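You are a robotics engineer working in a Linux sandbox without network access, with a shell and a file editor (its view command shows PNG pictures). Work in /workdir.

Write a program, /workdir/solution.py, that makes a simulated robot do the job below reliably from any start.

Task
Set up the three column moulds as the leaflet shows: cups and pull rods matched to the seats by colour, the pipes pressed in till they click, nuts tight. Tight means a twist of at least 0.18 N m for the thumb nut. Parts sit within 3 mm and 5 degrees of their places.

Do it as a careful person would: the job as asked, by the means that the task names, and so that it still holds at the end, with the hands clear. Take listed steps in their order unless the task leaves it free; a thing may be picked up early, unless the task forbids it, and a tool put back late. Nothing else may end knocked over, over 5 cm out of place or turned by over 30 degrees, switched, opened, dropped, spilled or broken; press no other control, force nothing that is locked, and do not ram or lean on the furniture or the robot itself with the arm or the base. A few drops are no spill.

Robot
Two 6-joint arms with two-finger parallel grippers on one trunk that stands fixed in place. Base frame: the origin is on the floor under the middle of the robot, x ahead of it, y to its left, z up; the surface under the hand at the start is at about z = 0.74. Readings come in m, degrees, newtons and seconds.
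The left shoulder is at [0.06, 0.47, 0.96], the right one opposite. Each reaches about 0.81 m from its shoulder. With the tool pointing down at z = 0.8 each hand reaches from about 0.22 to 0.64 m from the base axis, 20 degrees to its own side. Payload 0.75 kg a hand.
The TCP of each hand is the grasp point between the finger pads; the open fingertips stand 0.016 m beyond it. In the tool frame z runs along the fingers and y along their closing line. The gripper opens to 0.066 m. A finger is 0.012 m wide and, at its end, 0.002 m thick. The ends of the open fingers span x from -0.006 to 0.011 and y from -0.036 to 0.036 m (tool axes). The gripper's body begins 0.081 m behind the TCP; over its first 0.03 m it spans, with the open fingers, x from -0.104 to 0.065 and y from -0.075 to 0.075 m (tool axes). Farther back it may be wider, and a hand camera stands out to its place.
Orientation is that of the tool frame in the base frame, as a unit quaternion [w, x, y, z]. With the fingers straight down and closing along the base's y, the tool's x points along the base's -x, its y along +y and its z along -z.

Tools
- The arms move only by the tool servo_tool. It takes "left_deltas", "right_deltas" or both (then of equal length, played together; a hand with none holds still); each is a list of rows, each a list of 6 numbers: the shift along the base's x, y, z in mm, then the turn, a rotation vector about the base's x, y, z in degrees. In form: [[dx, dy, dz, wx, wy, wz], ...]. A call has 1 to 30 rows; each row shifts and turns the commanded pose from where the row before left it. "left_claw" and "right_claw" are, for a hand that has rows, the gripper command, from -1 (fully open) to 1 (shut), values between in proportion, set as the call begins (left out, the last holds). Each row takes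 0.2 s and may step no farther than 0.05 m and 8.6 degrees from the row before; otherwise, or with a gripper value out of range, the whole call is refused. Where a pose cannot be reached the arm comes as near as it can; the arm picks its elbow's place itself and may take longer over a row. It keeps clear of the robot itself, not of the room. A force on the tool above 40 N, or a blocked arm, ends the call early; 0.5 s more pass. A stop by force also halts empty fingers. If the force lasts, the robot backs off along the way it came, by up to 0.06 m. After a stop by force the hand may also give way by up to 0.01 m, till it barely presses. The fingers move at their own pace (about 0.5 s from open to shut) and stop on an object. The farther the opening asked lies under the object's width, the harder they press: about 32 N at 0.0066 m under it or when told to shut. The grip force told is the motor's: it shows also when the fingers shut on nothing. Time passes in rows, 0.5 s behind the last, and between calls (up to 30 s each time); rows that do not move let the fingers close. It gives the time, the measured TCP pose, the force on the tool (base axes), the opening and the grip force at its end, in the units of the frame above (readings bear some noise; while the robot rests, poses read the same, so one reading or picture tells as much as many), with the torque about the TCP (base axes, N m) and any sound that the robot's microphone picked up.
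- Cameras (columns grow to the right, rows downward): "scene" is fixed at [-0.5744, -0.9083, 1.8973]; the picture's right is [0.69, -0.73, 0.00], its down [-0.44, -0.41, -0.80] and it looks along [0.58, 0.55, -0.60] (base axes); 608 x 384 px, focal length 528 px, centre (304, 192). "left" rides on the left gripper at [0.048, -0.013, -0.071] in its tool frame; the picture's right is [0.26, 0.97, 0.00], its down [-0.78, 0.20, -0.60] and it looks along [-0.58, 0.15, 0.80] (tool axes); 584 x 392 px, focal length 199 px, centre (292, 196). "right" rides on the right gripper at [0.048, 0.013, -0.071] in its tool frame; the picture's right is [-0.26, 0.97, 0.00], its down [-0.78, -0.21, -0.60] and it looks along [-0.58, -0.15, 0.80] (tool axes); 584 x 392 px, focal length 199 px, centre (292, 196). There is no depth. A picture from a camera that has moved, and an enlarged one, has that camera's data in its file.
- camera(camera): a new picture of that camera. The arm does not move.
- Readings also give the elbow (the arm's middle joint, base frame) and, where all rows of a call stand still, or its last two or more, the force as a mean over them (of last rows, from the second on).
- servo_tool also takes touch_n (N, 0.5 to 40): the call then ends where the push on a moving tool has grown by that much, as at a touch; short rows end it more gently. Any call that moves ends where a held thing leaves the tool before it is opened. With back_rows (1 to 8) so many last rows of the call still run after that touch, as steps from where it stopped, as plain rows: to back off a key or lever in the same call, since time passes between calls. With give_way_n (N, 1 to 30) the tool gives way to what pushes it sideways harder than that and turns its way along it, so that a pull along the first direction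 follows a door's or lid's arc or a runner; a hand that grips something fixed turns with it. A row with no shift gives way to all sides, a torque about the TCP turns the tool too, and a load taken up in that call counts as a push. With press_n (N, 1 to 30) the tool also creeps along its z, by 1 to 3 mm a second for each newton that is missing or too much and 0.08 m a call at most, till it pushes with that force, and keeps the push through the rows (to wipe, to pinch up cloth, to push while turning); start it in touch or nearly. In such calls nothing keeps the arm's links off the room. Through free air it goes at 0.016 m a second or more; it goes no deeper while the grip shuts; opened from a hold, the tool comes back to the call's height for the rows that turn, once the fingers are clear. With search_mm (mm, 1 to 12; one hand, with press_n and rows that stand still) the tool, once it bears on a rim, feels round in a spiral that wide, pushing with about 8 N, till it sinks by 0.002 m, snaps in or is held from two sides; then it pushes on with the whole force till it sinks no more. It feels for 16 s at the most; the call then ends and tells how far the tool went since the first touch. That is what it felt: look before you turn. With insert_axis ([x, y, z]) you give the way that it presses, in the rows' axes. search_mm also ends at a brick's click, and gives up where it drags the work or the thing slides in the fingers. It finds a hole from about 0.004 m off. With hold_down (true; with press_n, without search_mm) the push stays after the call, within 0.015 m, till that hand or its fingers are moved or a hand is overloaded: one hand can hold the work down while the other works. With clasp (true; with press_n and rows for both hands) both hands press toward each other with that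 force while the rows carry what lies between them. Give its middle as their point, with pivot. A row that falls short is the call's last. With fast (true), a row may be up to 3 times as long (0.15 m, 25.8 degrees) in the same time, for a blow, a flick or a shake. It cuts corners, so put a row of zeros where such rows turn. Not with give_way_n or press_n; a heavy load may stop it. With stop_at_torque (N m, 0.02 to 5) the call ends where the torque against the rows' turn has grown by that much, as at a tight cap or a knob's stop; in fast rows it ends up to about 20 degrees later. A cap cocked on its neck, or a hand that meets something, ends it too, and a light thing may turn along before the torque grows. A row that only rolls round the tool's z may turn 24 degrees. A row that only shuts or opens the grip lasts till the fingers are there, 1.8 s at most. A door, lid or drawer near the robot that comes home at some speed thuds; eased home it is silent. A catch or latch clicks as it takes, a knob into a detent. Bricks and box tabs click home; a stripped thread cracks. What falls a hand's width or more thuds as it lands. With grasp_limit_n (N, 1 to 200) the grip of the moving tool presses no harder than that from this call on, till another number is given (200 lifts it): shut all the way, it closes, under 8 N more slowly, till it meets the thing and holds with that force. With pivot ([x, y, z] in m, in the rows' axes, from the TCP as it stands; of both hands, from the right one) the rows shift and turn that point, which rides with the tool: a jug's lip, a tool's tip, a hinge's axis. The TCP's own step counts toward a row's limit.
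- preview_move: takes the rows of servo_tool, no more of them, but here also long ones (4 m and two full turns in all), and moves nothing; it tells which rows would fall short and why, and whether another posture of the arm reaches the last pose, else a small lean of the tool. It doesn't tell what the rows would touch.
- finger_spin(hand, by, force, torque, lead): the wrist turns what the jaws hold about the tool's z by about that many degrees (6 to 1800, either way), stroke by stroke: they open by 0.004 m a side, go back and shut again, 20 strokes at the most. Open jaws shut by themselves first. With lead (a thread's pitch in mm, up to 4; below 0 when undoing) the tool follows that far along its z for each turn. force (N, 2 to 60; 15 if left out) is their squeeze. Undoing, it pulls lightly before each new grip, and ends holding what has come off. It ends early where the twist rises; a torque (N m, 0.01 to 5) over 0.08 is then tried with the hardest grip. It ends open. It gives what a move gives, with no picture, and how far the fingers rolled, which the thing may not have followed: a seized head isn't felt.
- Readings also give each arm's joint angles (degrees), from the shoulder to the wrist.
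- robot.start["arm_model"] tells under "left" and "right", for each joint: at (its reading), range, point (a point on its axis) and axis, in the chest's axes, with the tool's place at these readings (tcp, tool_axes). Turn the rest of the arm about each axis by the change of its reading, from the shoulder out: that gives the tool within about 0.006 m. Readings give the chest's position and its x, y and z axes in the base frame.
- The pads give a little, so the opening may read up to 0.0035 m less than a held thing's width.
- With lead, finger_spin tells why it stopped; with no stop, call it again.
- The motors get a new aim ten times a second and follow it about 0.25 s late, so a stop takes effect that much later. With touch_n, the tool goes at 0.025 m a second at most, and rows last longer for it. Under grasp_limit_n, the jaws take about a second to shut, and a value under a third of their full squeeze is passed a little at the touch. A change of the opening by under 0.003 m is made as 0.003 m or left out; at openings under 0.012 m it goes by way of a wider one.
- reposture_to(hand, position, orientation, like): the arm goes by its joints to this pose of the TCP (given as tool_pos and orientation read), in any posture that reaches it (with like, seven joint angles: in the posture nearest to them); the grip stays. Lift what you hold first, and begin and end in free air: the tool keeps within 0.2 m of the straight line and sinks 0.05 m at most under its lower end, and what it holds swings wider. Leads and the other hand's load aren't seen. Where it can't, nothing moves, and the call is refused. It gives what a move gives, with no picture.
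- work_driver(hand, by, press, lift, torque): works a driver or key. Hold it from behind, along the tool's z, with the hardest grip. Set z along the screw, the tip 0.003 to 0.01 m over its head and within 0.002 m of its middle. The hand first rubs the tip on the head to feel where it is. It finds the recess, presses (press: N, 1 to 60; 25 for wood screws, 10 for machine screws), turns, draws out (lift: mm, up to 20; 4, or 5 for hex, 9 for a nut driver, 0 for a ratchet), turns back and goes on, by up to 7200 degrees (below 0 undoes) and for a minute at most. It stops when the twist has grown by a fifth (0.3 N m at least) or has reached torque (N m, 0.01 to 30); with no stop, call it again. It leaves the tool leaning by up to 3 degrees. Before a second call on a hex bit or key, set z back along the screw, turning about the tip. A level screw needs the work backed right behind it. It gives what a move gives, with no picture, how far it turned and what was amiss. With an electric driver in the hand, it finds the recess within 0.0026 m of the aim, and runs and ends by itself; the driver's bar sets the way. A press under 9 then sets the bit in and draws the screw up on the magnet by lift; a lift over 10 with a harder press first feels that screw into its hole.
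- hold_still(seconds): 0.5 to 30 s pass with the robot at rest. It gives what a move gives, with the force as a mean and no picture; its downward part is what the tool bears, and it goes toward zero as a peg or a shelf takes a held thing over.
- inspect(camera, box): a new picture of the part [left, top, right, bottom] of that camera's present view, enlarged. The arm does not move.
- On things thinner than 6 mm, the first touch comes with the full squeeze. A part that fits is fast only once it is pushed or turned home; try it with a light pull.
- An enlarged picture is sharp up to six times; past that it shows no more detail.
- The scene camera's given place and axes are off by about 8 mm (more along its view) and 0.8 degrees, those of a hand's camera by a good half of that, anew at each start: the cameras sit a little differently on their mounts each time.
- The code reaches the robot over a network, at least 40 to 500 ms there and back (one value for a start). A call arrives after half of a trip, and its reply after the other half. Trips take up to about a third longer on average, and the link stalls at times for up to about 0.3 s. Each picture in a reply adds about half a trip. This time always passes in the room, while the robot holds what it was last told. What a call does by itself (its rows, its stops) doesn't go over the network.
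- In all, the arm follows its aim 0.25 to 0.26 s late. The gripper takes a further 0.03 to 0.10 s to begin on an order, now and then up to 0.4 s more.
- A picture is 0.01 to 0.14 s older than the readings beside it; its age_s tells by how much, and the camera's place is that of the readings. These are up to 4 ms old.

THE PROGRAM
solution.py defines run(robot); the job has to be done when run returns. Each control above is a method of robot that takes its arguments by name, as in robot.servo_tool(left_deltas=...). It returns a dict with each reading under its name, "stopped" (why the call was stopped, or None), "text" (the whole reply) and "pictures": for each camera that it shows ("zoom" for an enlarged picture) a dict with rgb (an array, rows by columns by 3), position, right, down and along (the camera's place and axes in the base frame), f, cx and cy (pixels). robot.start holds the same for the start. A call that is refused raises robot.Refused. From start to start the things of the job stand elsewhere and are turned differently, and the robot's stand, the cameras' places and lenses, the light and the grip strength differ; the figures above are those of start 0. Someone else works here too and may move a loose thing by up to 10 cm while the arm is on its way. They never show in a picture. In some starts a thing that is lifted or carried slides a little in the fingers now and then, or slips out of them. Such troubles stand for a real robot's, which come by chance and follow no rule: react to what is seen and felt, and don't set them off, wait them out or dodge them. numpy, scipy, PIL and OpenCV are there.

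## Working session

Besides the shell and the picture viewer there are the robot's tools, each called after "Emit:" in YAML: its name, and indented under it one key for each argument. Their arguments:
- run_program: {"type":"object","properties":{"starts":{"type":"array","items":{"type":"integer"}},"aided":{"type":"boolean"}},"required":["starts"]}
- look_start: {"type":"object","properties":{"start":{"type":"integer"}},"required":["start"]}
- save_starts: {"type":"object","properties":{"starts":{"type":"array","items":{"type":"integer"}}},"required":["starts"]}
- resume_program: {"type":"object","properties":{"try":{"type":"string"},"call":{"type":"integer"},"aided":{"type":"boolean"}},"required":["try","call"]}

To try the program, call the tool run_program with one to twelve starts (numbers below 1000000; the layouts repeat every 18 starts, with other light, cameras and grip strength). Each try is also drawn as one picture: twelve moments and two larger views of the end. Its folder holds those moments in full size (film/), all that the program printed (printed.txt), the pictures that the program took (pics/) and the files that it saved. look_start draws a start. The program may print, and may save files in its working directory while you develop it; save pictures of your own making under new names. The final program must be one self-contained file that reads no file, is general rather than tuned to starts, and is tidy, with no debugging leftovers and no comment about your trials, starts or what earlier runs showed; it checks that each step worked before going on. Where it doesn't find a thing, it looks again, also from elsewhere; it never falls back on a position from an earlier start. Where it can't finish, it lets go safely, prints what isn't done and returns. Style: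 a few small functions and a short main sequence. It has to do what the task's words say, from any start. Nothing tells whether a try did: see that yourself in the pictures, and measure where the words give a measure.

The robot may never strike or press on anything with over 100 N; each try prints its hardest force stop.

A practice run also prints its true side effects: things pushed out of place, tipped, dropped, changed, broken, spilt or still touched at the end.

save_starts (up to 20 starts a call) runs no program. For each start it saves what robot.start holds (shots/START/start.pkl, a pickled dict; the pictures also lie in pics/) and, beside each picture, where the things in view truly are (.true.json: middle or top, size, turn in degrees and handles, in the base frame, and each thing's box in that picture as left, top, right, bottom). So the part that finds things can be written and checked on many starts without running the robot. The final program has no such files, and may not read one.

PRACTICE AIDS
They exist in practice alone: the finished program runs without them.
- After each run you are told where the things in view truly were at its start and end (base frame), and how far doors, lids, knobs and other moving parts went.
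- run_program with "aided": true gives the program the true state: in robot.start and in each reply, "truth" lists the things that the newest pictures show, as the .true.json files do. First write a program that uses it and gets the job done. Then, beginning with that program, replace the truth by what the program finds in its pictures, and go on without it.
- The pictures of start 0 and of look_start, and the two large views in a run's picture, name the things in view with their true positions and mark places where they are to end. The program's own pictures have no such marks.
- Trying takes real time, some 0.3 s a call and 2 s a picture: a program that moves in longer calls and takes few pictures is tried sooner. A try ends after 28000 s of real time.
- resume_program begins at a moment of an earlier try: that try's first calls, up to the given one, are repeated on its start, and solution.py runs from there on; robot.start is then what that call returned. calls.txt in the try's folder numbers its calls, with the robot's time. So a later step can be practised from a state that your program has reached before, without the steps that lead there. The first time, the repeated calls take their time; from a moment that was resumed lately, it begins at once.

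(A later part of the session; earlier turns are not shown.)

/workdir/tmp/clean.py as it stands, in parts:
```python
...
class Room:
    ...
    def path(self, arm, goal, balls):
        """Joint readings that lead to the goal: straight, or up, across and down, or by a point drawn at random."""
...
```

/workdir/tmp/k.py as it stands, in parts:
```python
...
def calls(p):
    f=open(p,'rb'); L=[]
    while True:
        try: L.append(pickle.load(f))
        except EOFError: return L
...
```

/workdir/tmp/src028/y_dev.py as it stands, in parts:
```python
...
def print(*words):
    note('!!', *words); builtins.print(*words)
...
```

View /workdir/tmp/a.png

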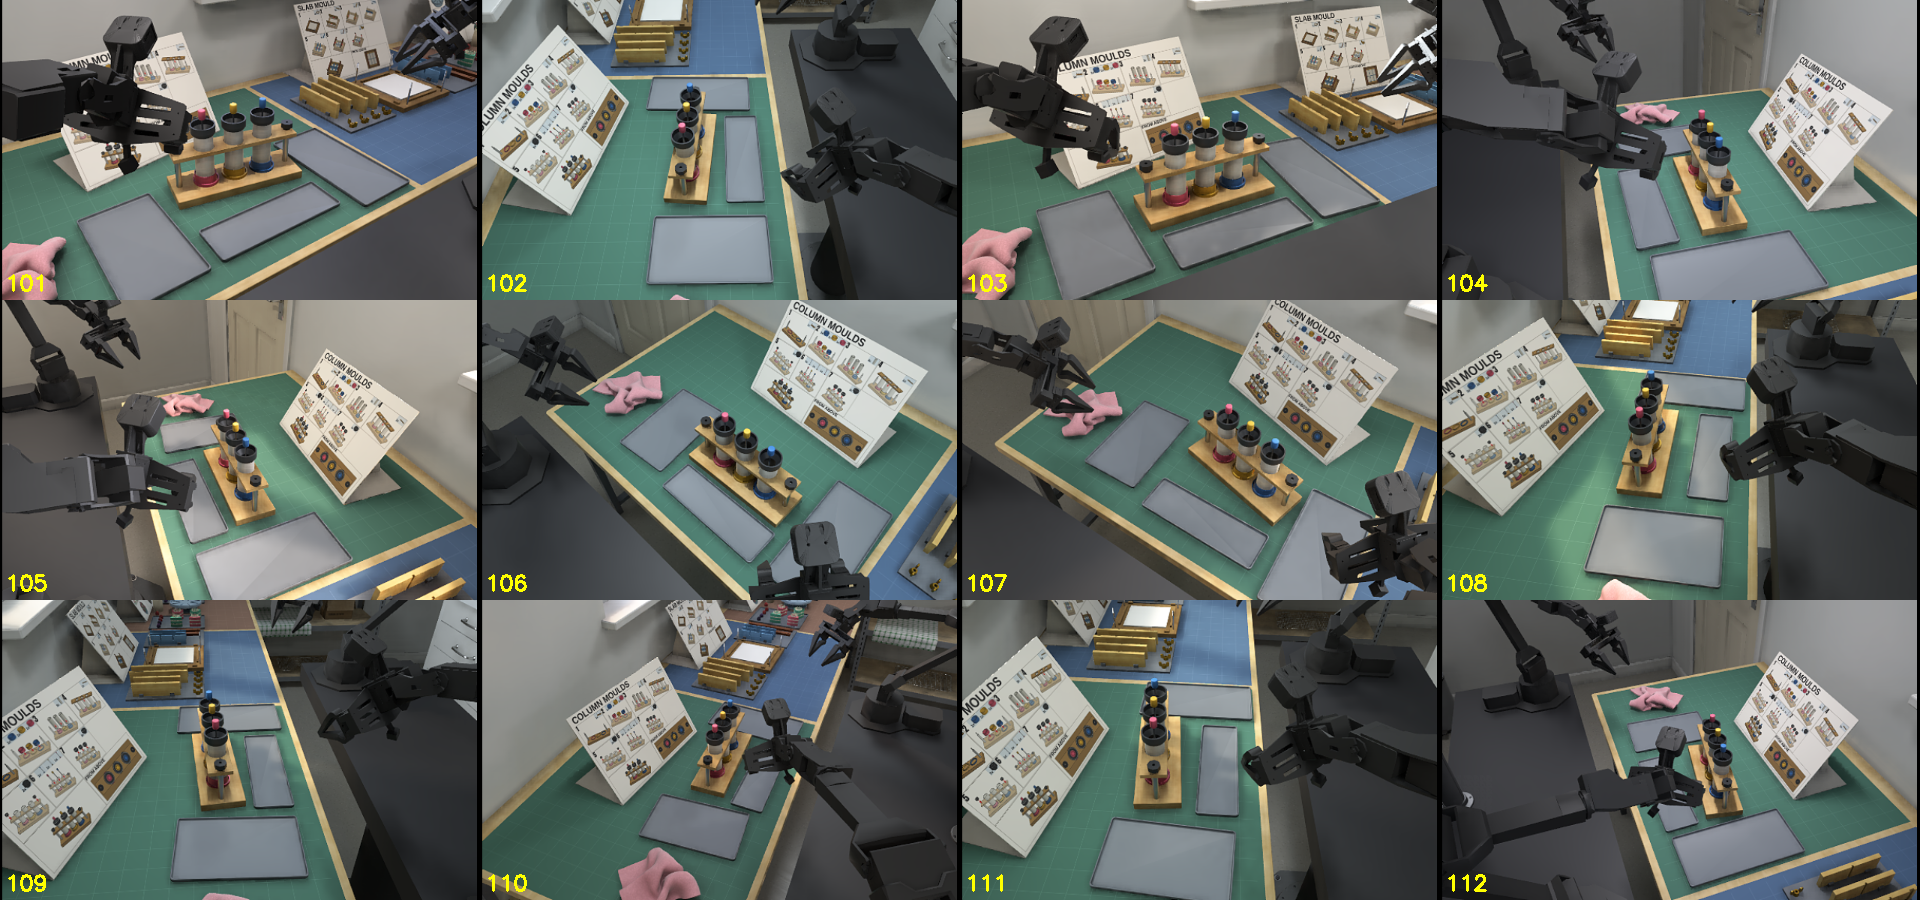

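View /workdir/runs/028_start103/film.png

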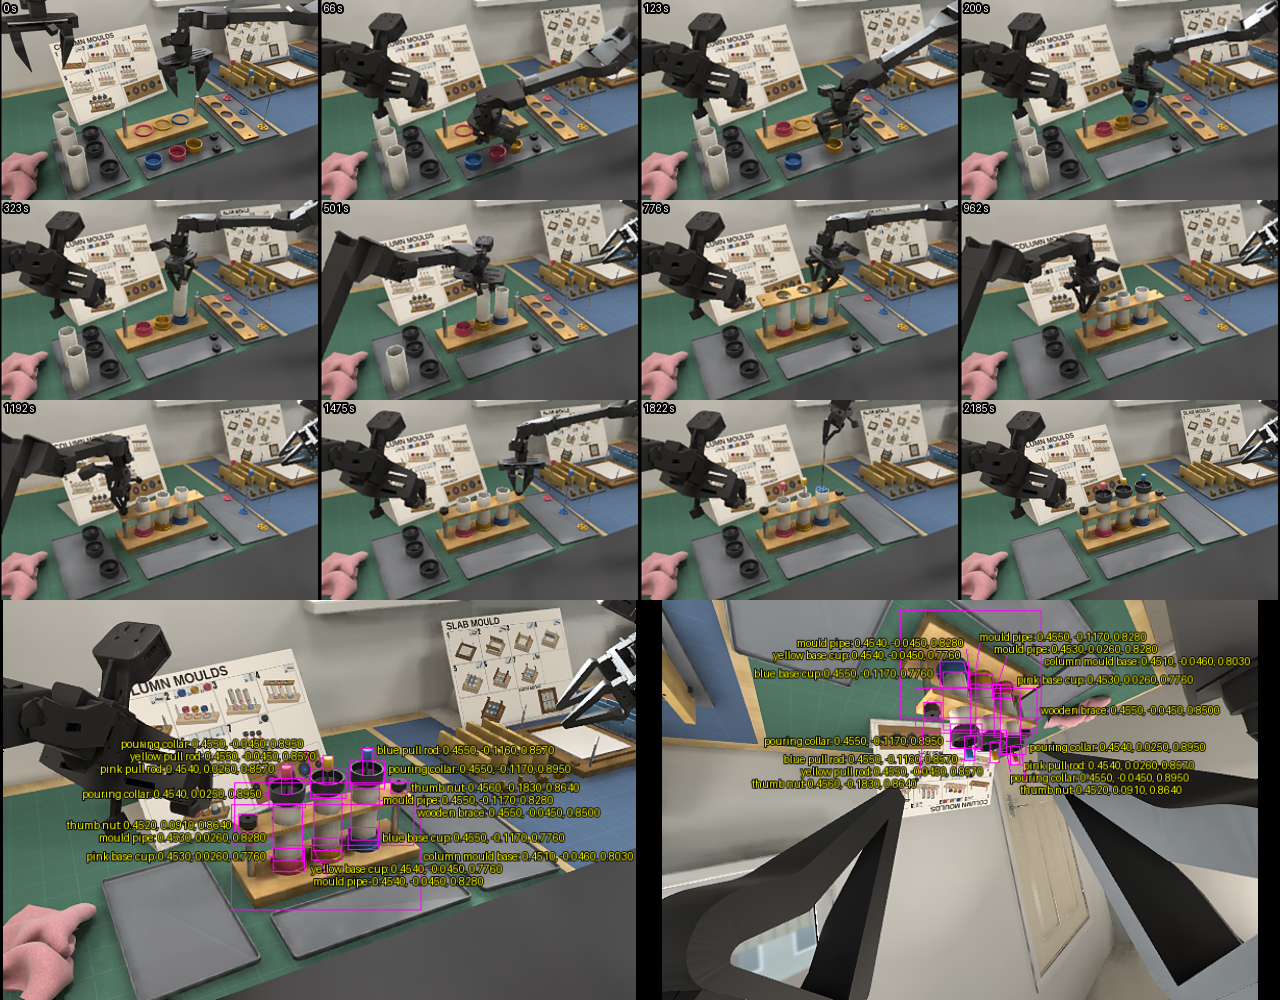

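```bash
cd /workdir; python3 - <<'E'
import numpy as np
for s in (54,55,57,58,59,60,61,63,64,70):
    T=[];out=[]
    for l in open(f'runs/027_start{s}/log.txt'):
        w=l.split()
        if l.startswith('strokes'): T=[]
        if l.startswith('turned'): T.append(float(w[4]))
        if l.startswith('tight at'):
            free=np.array(T[:-5]); out.append('free %.2f (worst %.2f) end %.2f -> net %.2f, at least %.2f'%(np.median(free),free.min(),T[-1],np.median(free)-T[-1],free.min()-T[-1]))
    print(s,' | '.join(out))
E
ls runs/028_start107/pics | grep png | tail -3; awk '$2>1930' runs/028_start107/calls.txt | awk '{printf "%s:%d%s ",$1,$2,substr($4,1,1)}' | cut -c1-2500
```

```text
54 free -0.04 (worst -0.12) end -0.52 -> net 0.48, at least 0.40 | free -0.10 (worst -0.18) end -0.50 -> net 0.40, at least 0.32
55 free 0.01 (worst -0.16) end -0.36 -> net 0.37, at least 0.20 | free -0.11 (worst -0.15) end -0.51 -> net 0.40, at least 0.36
57 free -0.02 (worst -0.19) end -0.49 -> net 0.47, at least 0.30 | free -0.12 (worst -0.17) end -0.53 -> net 0.41, at least 0.36
58 free 0.00 (worst -0.15) end -0.38 -> net 0.38, at least 0.23 | free -0.12 (worst -0.19) end -0.52 -> net 0.40, at least 0.33
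59 free -0.11 (worst -0.18) end -0.50 -> net 0.39, at least 0.32 | free -0.07 (worst -0.15) end -0.47 -> net 0.40, at least 0.32
60 free -0.02 (worst -0.14) end -0.45 -> net 0.43, at least 0.31 | free -0.13 (worst -0.17) end -0.53 -> net 0.40, at least 0.36
61 free 0.00 (worst -0.15) end -0.41 -> net 0.41, at least 0.26 | free -0.10 (worst -0.18) end -0.55 -> net 0.45, at least 0.37
63 free 0.04 (worst -0.10) end -0.29 -> net 0.33, at least 0.19 | free -0.12 (worst -0.24) end -0.52 -> net 0.40, at least 0.28
64 free 0.00 (worst -0.14) end -0.36 -> net 0.36, at least 0.22 | free -0.11 (worst -0.17) end -0.45 -> net 0.34, at least 0.28
70 free -0.10 (worst -0.14) end -0.53 -> net 0.43, at least 0.39 | free -0.03 (worst -0.15) end -0.48 -> net 0.45, at least 0.33
988_left.png
990_left.png
991_left.png
810:1930s 811:1932s 812:1934s 813:1936s 814:1938s 815:1941s 816:1948s 817:1949s 818:1952s 819:1952i 820:1953i 821:1954i 822:1955i 823:1958s 824:1962s 825:1962i 826:1963i 827:1972s 828:1973c 829:1976s 830:1976c 831:1979s 832:1982s 833:1985s 834:1987s 835:1989s 836:1993s 837:1994i 838:1994i 839:1998s 840:2001s 841:2003s 842:2006s 843:2008s 844:2010s 845:2012s 846:2016s 847:2017i 848:2017i 849:2018i 850:2018i 851:2022s 852:2024s 853:2026s 854:2029s 855:2032s 856:2032i 857:2032i 858:2037s 859:2040s 860:2040i 861:2041i 862:2051s 863:2051c 864:2054s 865:2055c 866:2058s 867:2058c 868:2062s 869:2064s 870:2066s 871:2068s 872:2070s 873:2070i 874:2071i 875:2075s 876:2077s 877:2080s 878:2083s 879:2083i 880:2084i 881:2089s 882:2089c 883:2094s 884:2095c 885:2098s 886:2098c 887:2101s 888:2104s 889:2106s 890:2109s 891:2110s 892:2112s 893:2116s 894:2116i 895:2117i 896:2121s 897:2124s 898:2126s 899:2128s 900:2130s 901:2132s 902:2134s 903:2138s 904:2139i 905:2139i 906:2143s 907:2146s 908:2149s 909:2151s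 910:2152i 911:2152i 912:2156s 913:2159s 914:2159i 915:2160i 916:2168s 917:2168c 918:2172s 919:2172c 920:2176s 921:2176c 922:2177c 923:2180s 924:2183s 925:2186s 926:2188s 927:2191s 928:2192s 929:2194s 930:2200s 931:2200i 932:2201i 933:2205s 934:2207s 935:2210s 936:2212s 937:2215s 938:2217s 939:2219s 940:2223s 941:2223i 942:2224i 943:2225i 944:2226i 945:2230s 946:2235s 947:2236i 948:2236i 949:2241s 950:2244s 951:2245s 952:2249s 953:2249i 954:2250i 955:2254s 956:2254c 957:2258s 958:2258c 959:2261s 960:2264s 961:2267s 962:2269s 963:2272s 964:2274s 965:2276s 966:2278s 967:2283s 968:2284i 969:2284i 970:2289s 971:2292s 972:2294s 973:2297s 974:2299s 975:2301s 976:2304s 977:2308s 978:2308i 979:2309i 980:2313s 981:2315s 982:2317s 983:2319s 984:2321s 985:2323s 986:2326s 987:2329s 988:2331s 989:2331i 990:2332i 991:2336s 992:2339s 993:2339i 994:2340i 995:2344s 996:2344c 997:2345i 998:2345i 
```

```bash
cd /workdir; ls runs/028_start107/pics | grep png | sort -n | tail -32 | tr '\n' ' '; python3 - <<'E'
import cv2,numpy as np,glob,os
def sheet(s,calls,out):
    P=sorted((p for p in glob.glob(f'/workdir/runs/028_start{s}/pics/*.png') if int(os.path.basename(p).split('_')[0])>0),key=lambda p:int(os.path.basename(p).split('_')[0]))
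    C=[int(l.split()[0]) for l in open(f'/workdir/runs/028_start{s}/calls.txt') if l.split()[-1] in('camera','inspect')]
    print(len(P),len(C)); m=dict(zip(C,P)); ims=[]
    for c in calls:
        im=cv2.resize(cv2.imread(m[c]),(480,322)); cv2.putText(im,str(c),(5,312),0,.7,(0,255,255),2); ims.append(im)
    cv2.imwrite(out,np.vstack([np.hstack(ims[i:i+4]) for i in range(0,len(ims),4)]))
sheet(107,[931,932,941,942,943,944,947,948,953,954,968,969],'/workdir/tmp/a.png')
E
```

```text
973_zoom.png 979_zoom.png 980_zoom.png 983_zoom.png 984_zoom.png 986_right.png 988_left.png 990_left.png 991_left.png 1000_zoom.png 1001_zoom.png 1010_zoom.png 1011_zoom.png 1012_zoom.png 1013_zoom.png 1016_zoom.png 1017_zoom.png 1022_zoom.png 1023_zoom.png 1025_left.png 1027_left.png 1038_zoom.png 1039_zoom.png 1048_zoom.png 1049_zoom.png 1059_zoom.png 1060_zoom.png 1063_zoom.png 1064_zoom.png 1066_left.png 1067_zoom.png 1068_zoom.png 266 266
```

View /workdir/tmp/a.png

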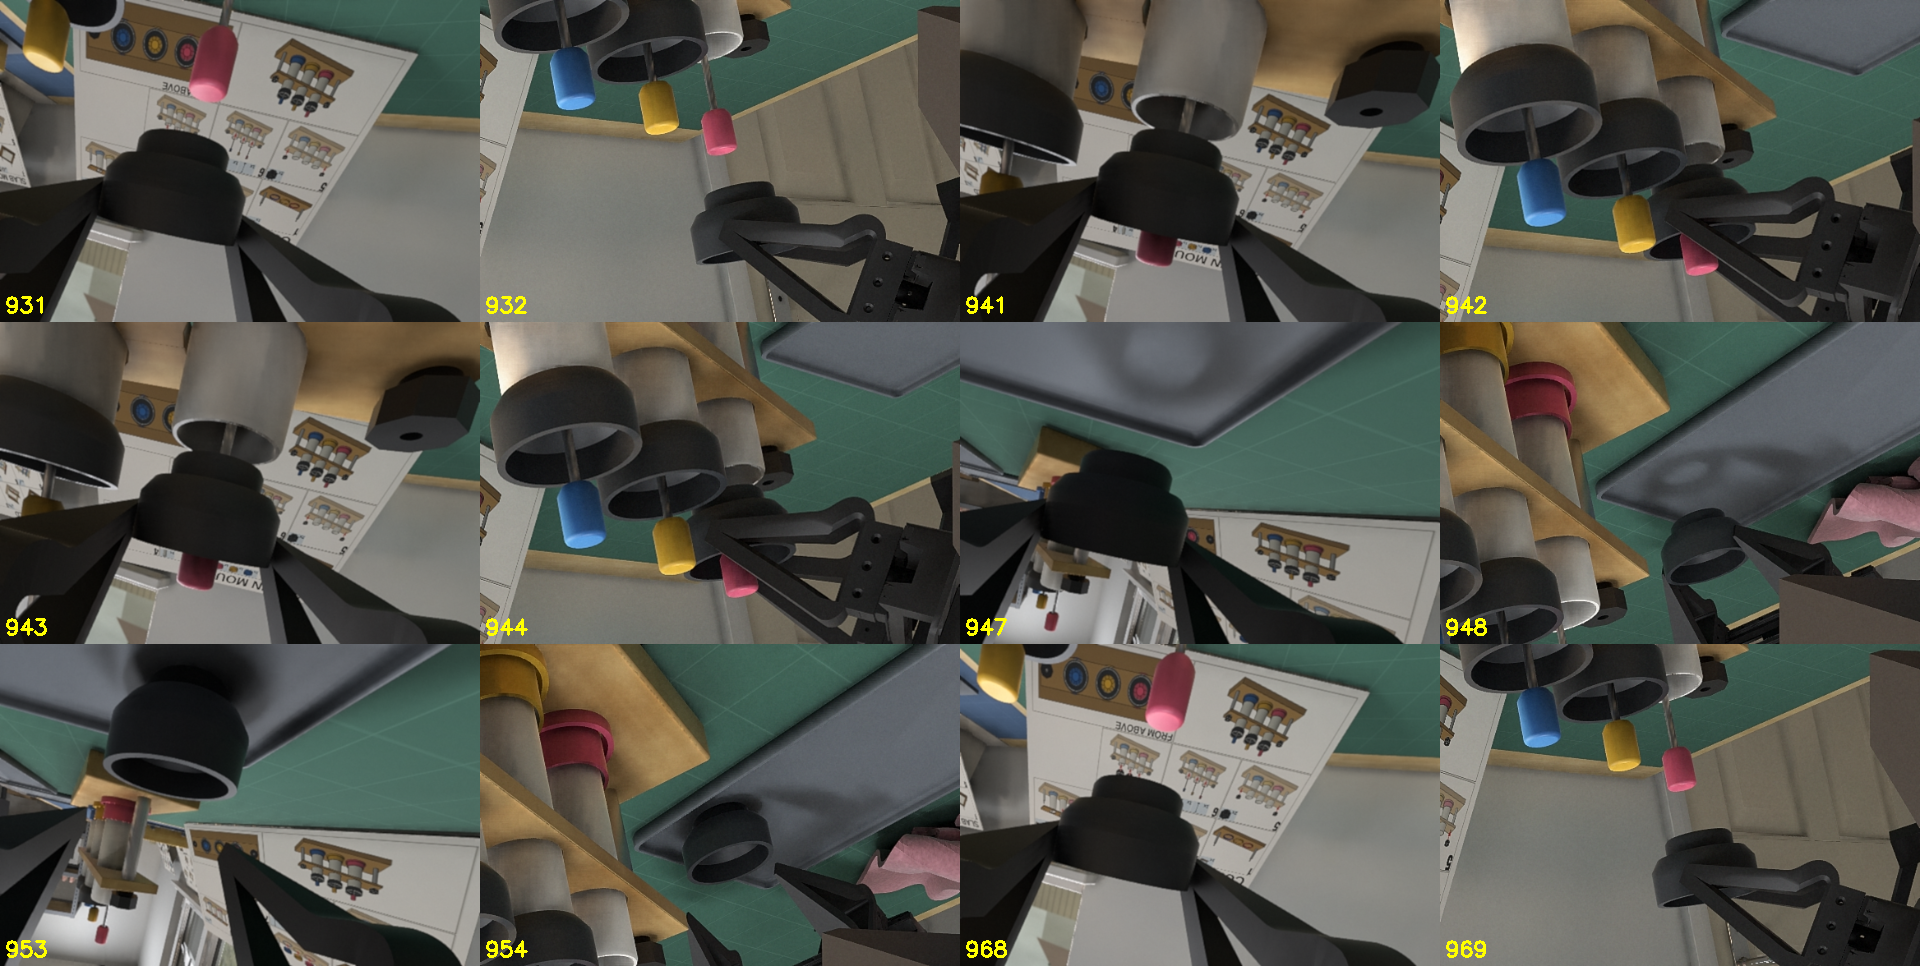

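```bash
cd /workdir; cat > tmp/sheet.py <<'E'
import cv2,numpy as np,glob,os,sys
run=sys.argv[1]
P=sorted((p for p in glob.glob(f'/workdir/runs/{run}/pics/*.png') if int(os.path.basename(p).split('_')[0])>0),key=lambda p:int(os.path.basename(p).split('_')[0]))
C=[int(l.split()[0]) for l in open(f'/workdir/runs/{run}/calls.txt') if l.split()[-1] in('camera','inspect')]
m=dict(zip(C,P)); ims=[]
for c in map(int,sys.argv[2:]):
    im=cv2.resize(cv2.imread(m[c]),(480,322)); cv2.putText(im,str(c),(5,312),0,.7,(0,255,255),2); ims.append(im)
while len(ims)%4: ims.append(ims[0]*0)
cv2.imwrite('/workdir/tmp/a.png',np.vstack([np.hstack(ims[i:i+4]) for i in range(0,len(ims),4)]))
E
awk '$2>340 && $2<700' runs/028_start103/calls.txt | awk '{printf "%s:%d%s ",$1,$2,substr($4,1,1)}' | cut -c1-2600
```

```text
162:341s 163:343s 164:345s 165:347s 166:348s 167:350s 168:352s 169:355s 170:356i 171:356i 172:361s 173:362c 174:368s 175:368c 176:371s 177:371c 178:375s 179:377s 180:379s 181:381s 182:383s 183:390s 184:390i 185:391i 186:394s 187:395i 188:395i 189:399s 190:401s 191:403s 192:405s 193:407s 194:409s 195:411s 196:414s 197:416s 198:419s 199:422s 200:422i 201:423i 202:427s 203:429s 204:430i 205:430i 206:434s 207:435s 208:437s 209:440s 210:443s 211:446s 212:446i 213:446i 214:449s 215:451s 216:454s 217:456s 218:457i 219:457i 220:460s 221:462s 222:464s 223:466s 224:468s 225:469s 226:471s 227:474s 228:477s 229:477i 230:478i 231:481s 232:482s 233:484s 234:486s 235:487s 236:489s 237:492s 238:495s 239:497s 240:500s 241:501i 242:501i 243:505s 244:507s 245:509s 246:511s 247:513s 248:514s 249:516s 250:519s 251:522s 252:522i 253:523i 254:525s 255:527s 256:529s 257:531s 258:533s 259:534s 260:536s 261:539s 262:542s 263:542i 264:543i 265:546s 266:548s 267:550s 268:552s 269:554s 270:562s 271:562i 272:563i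 273:566s 274:569s 275:571s 276:574s 277:575i 278:575i 279:579s 280:579c 281:582s 282:583c 283:586s 284:588s 285:590s 286:596s 287:597i 288:597i 289:601s 290:602i 291:602i 292:606s 293:608s 294:610s 295:612s 296:614s 297:615s 298:617s 299:620s 300:623s 301:626s 302:626i 303:626i 304:629s 305:631s 306:633s 307:635s 308:637s 309:639s 310:640s 311:642s 312:646s 313:646i 314:646i 315:651s 316:652c 317:655s 318:656c 319:659s 320:661s 321:663s 322:667s 323:668i 324:668i 325:672s 326:672i 327:673i 328:676s 329:678s 330:680s 331:681s 332:683s 333:685s 334:687s 335:689s 336:692s 337:695s 338:695i 339:695i 340:699s 
```

```bash
cd /workdir; python3 tmp/sheet.py 028_start103 187 188 204 205 241 242 263 264 277 278 313 314
```

```text
(no output)
```

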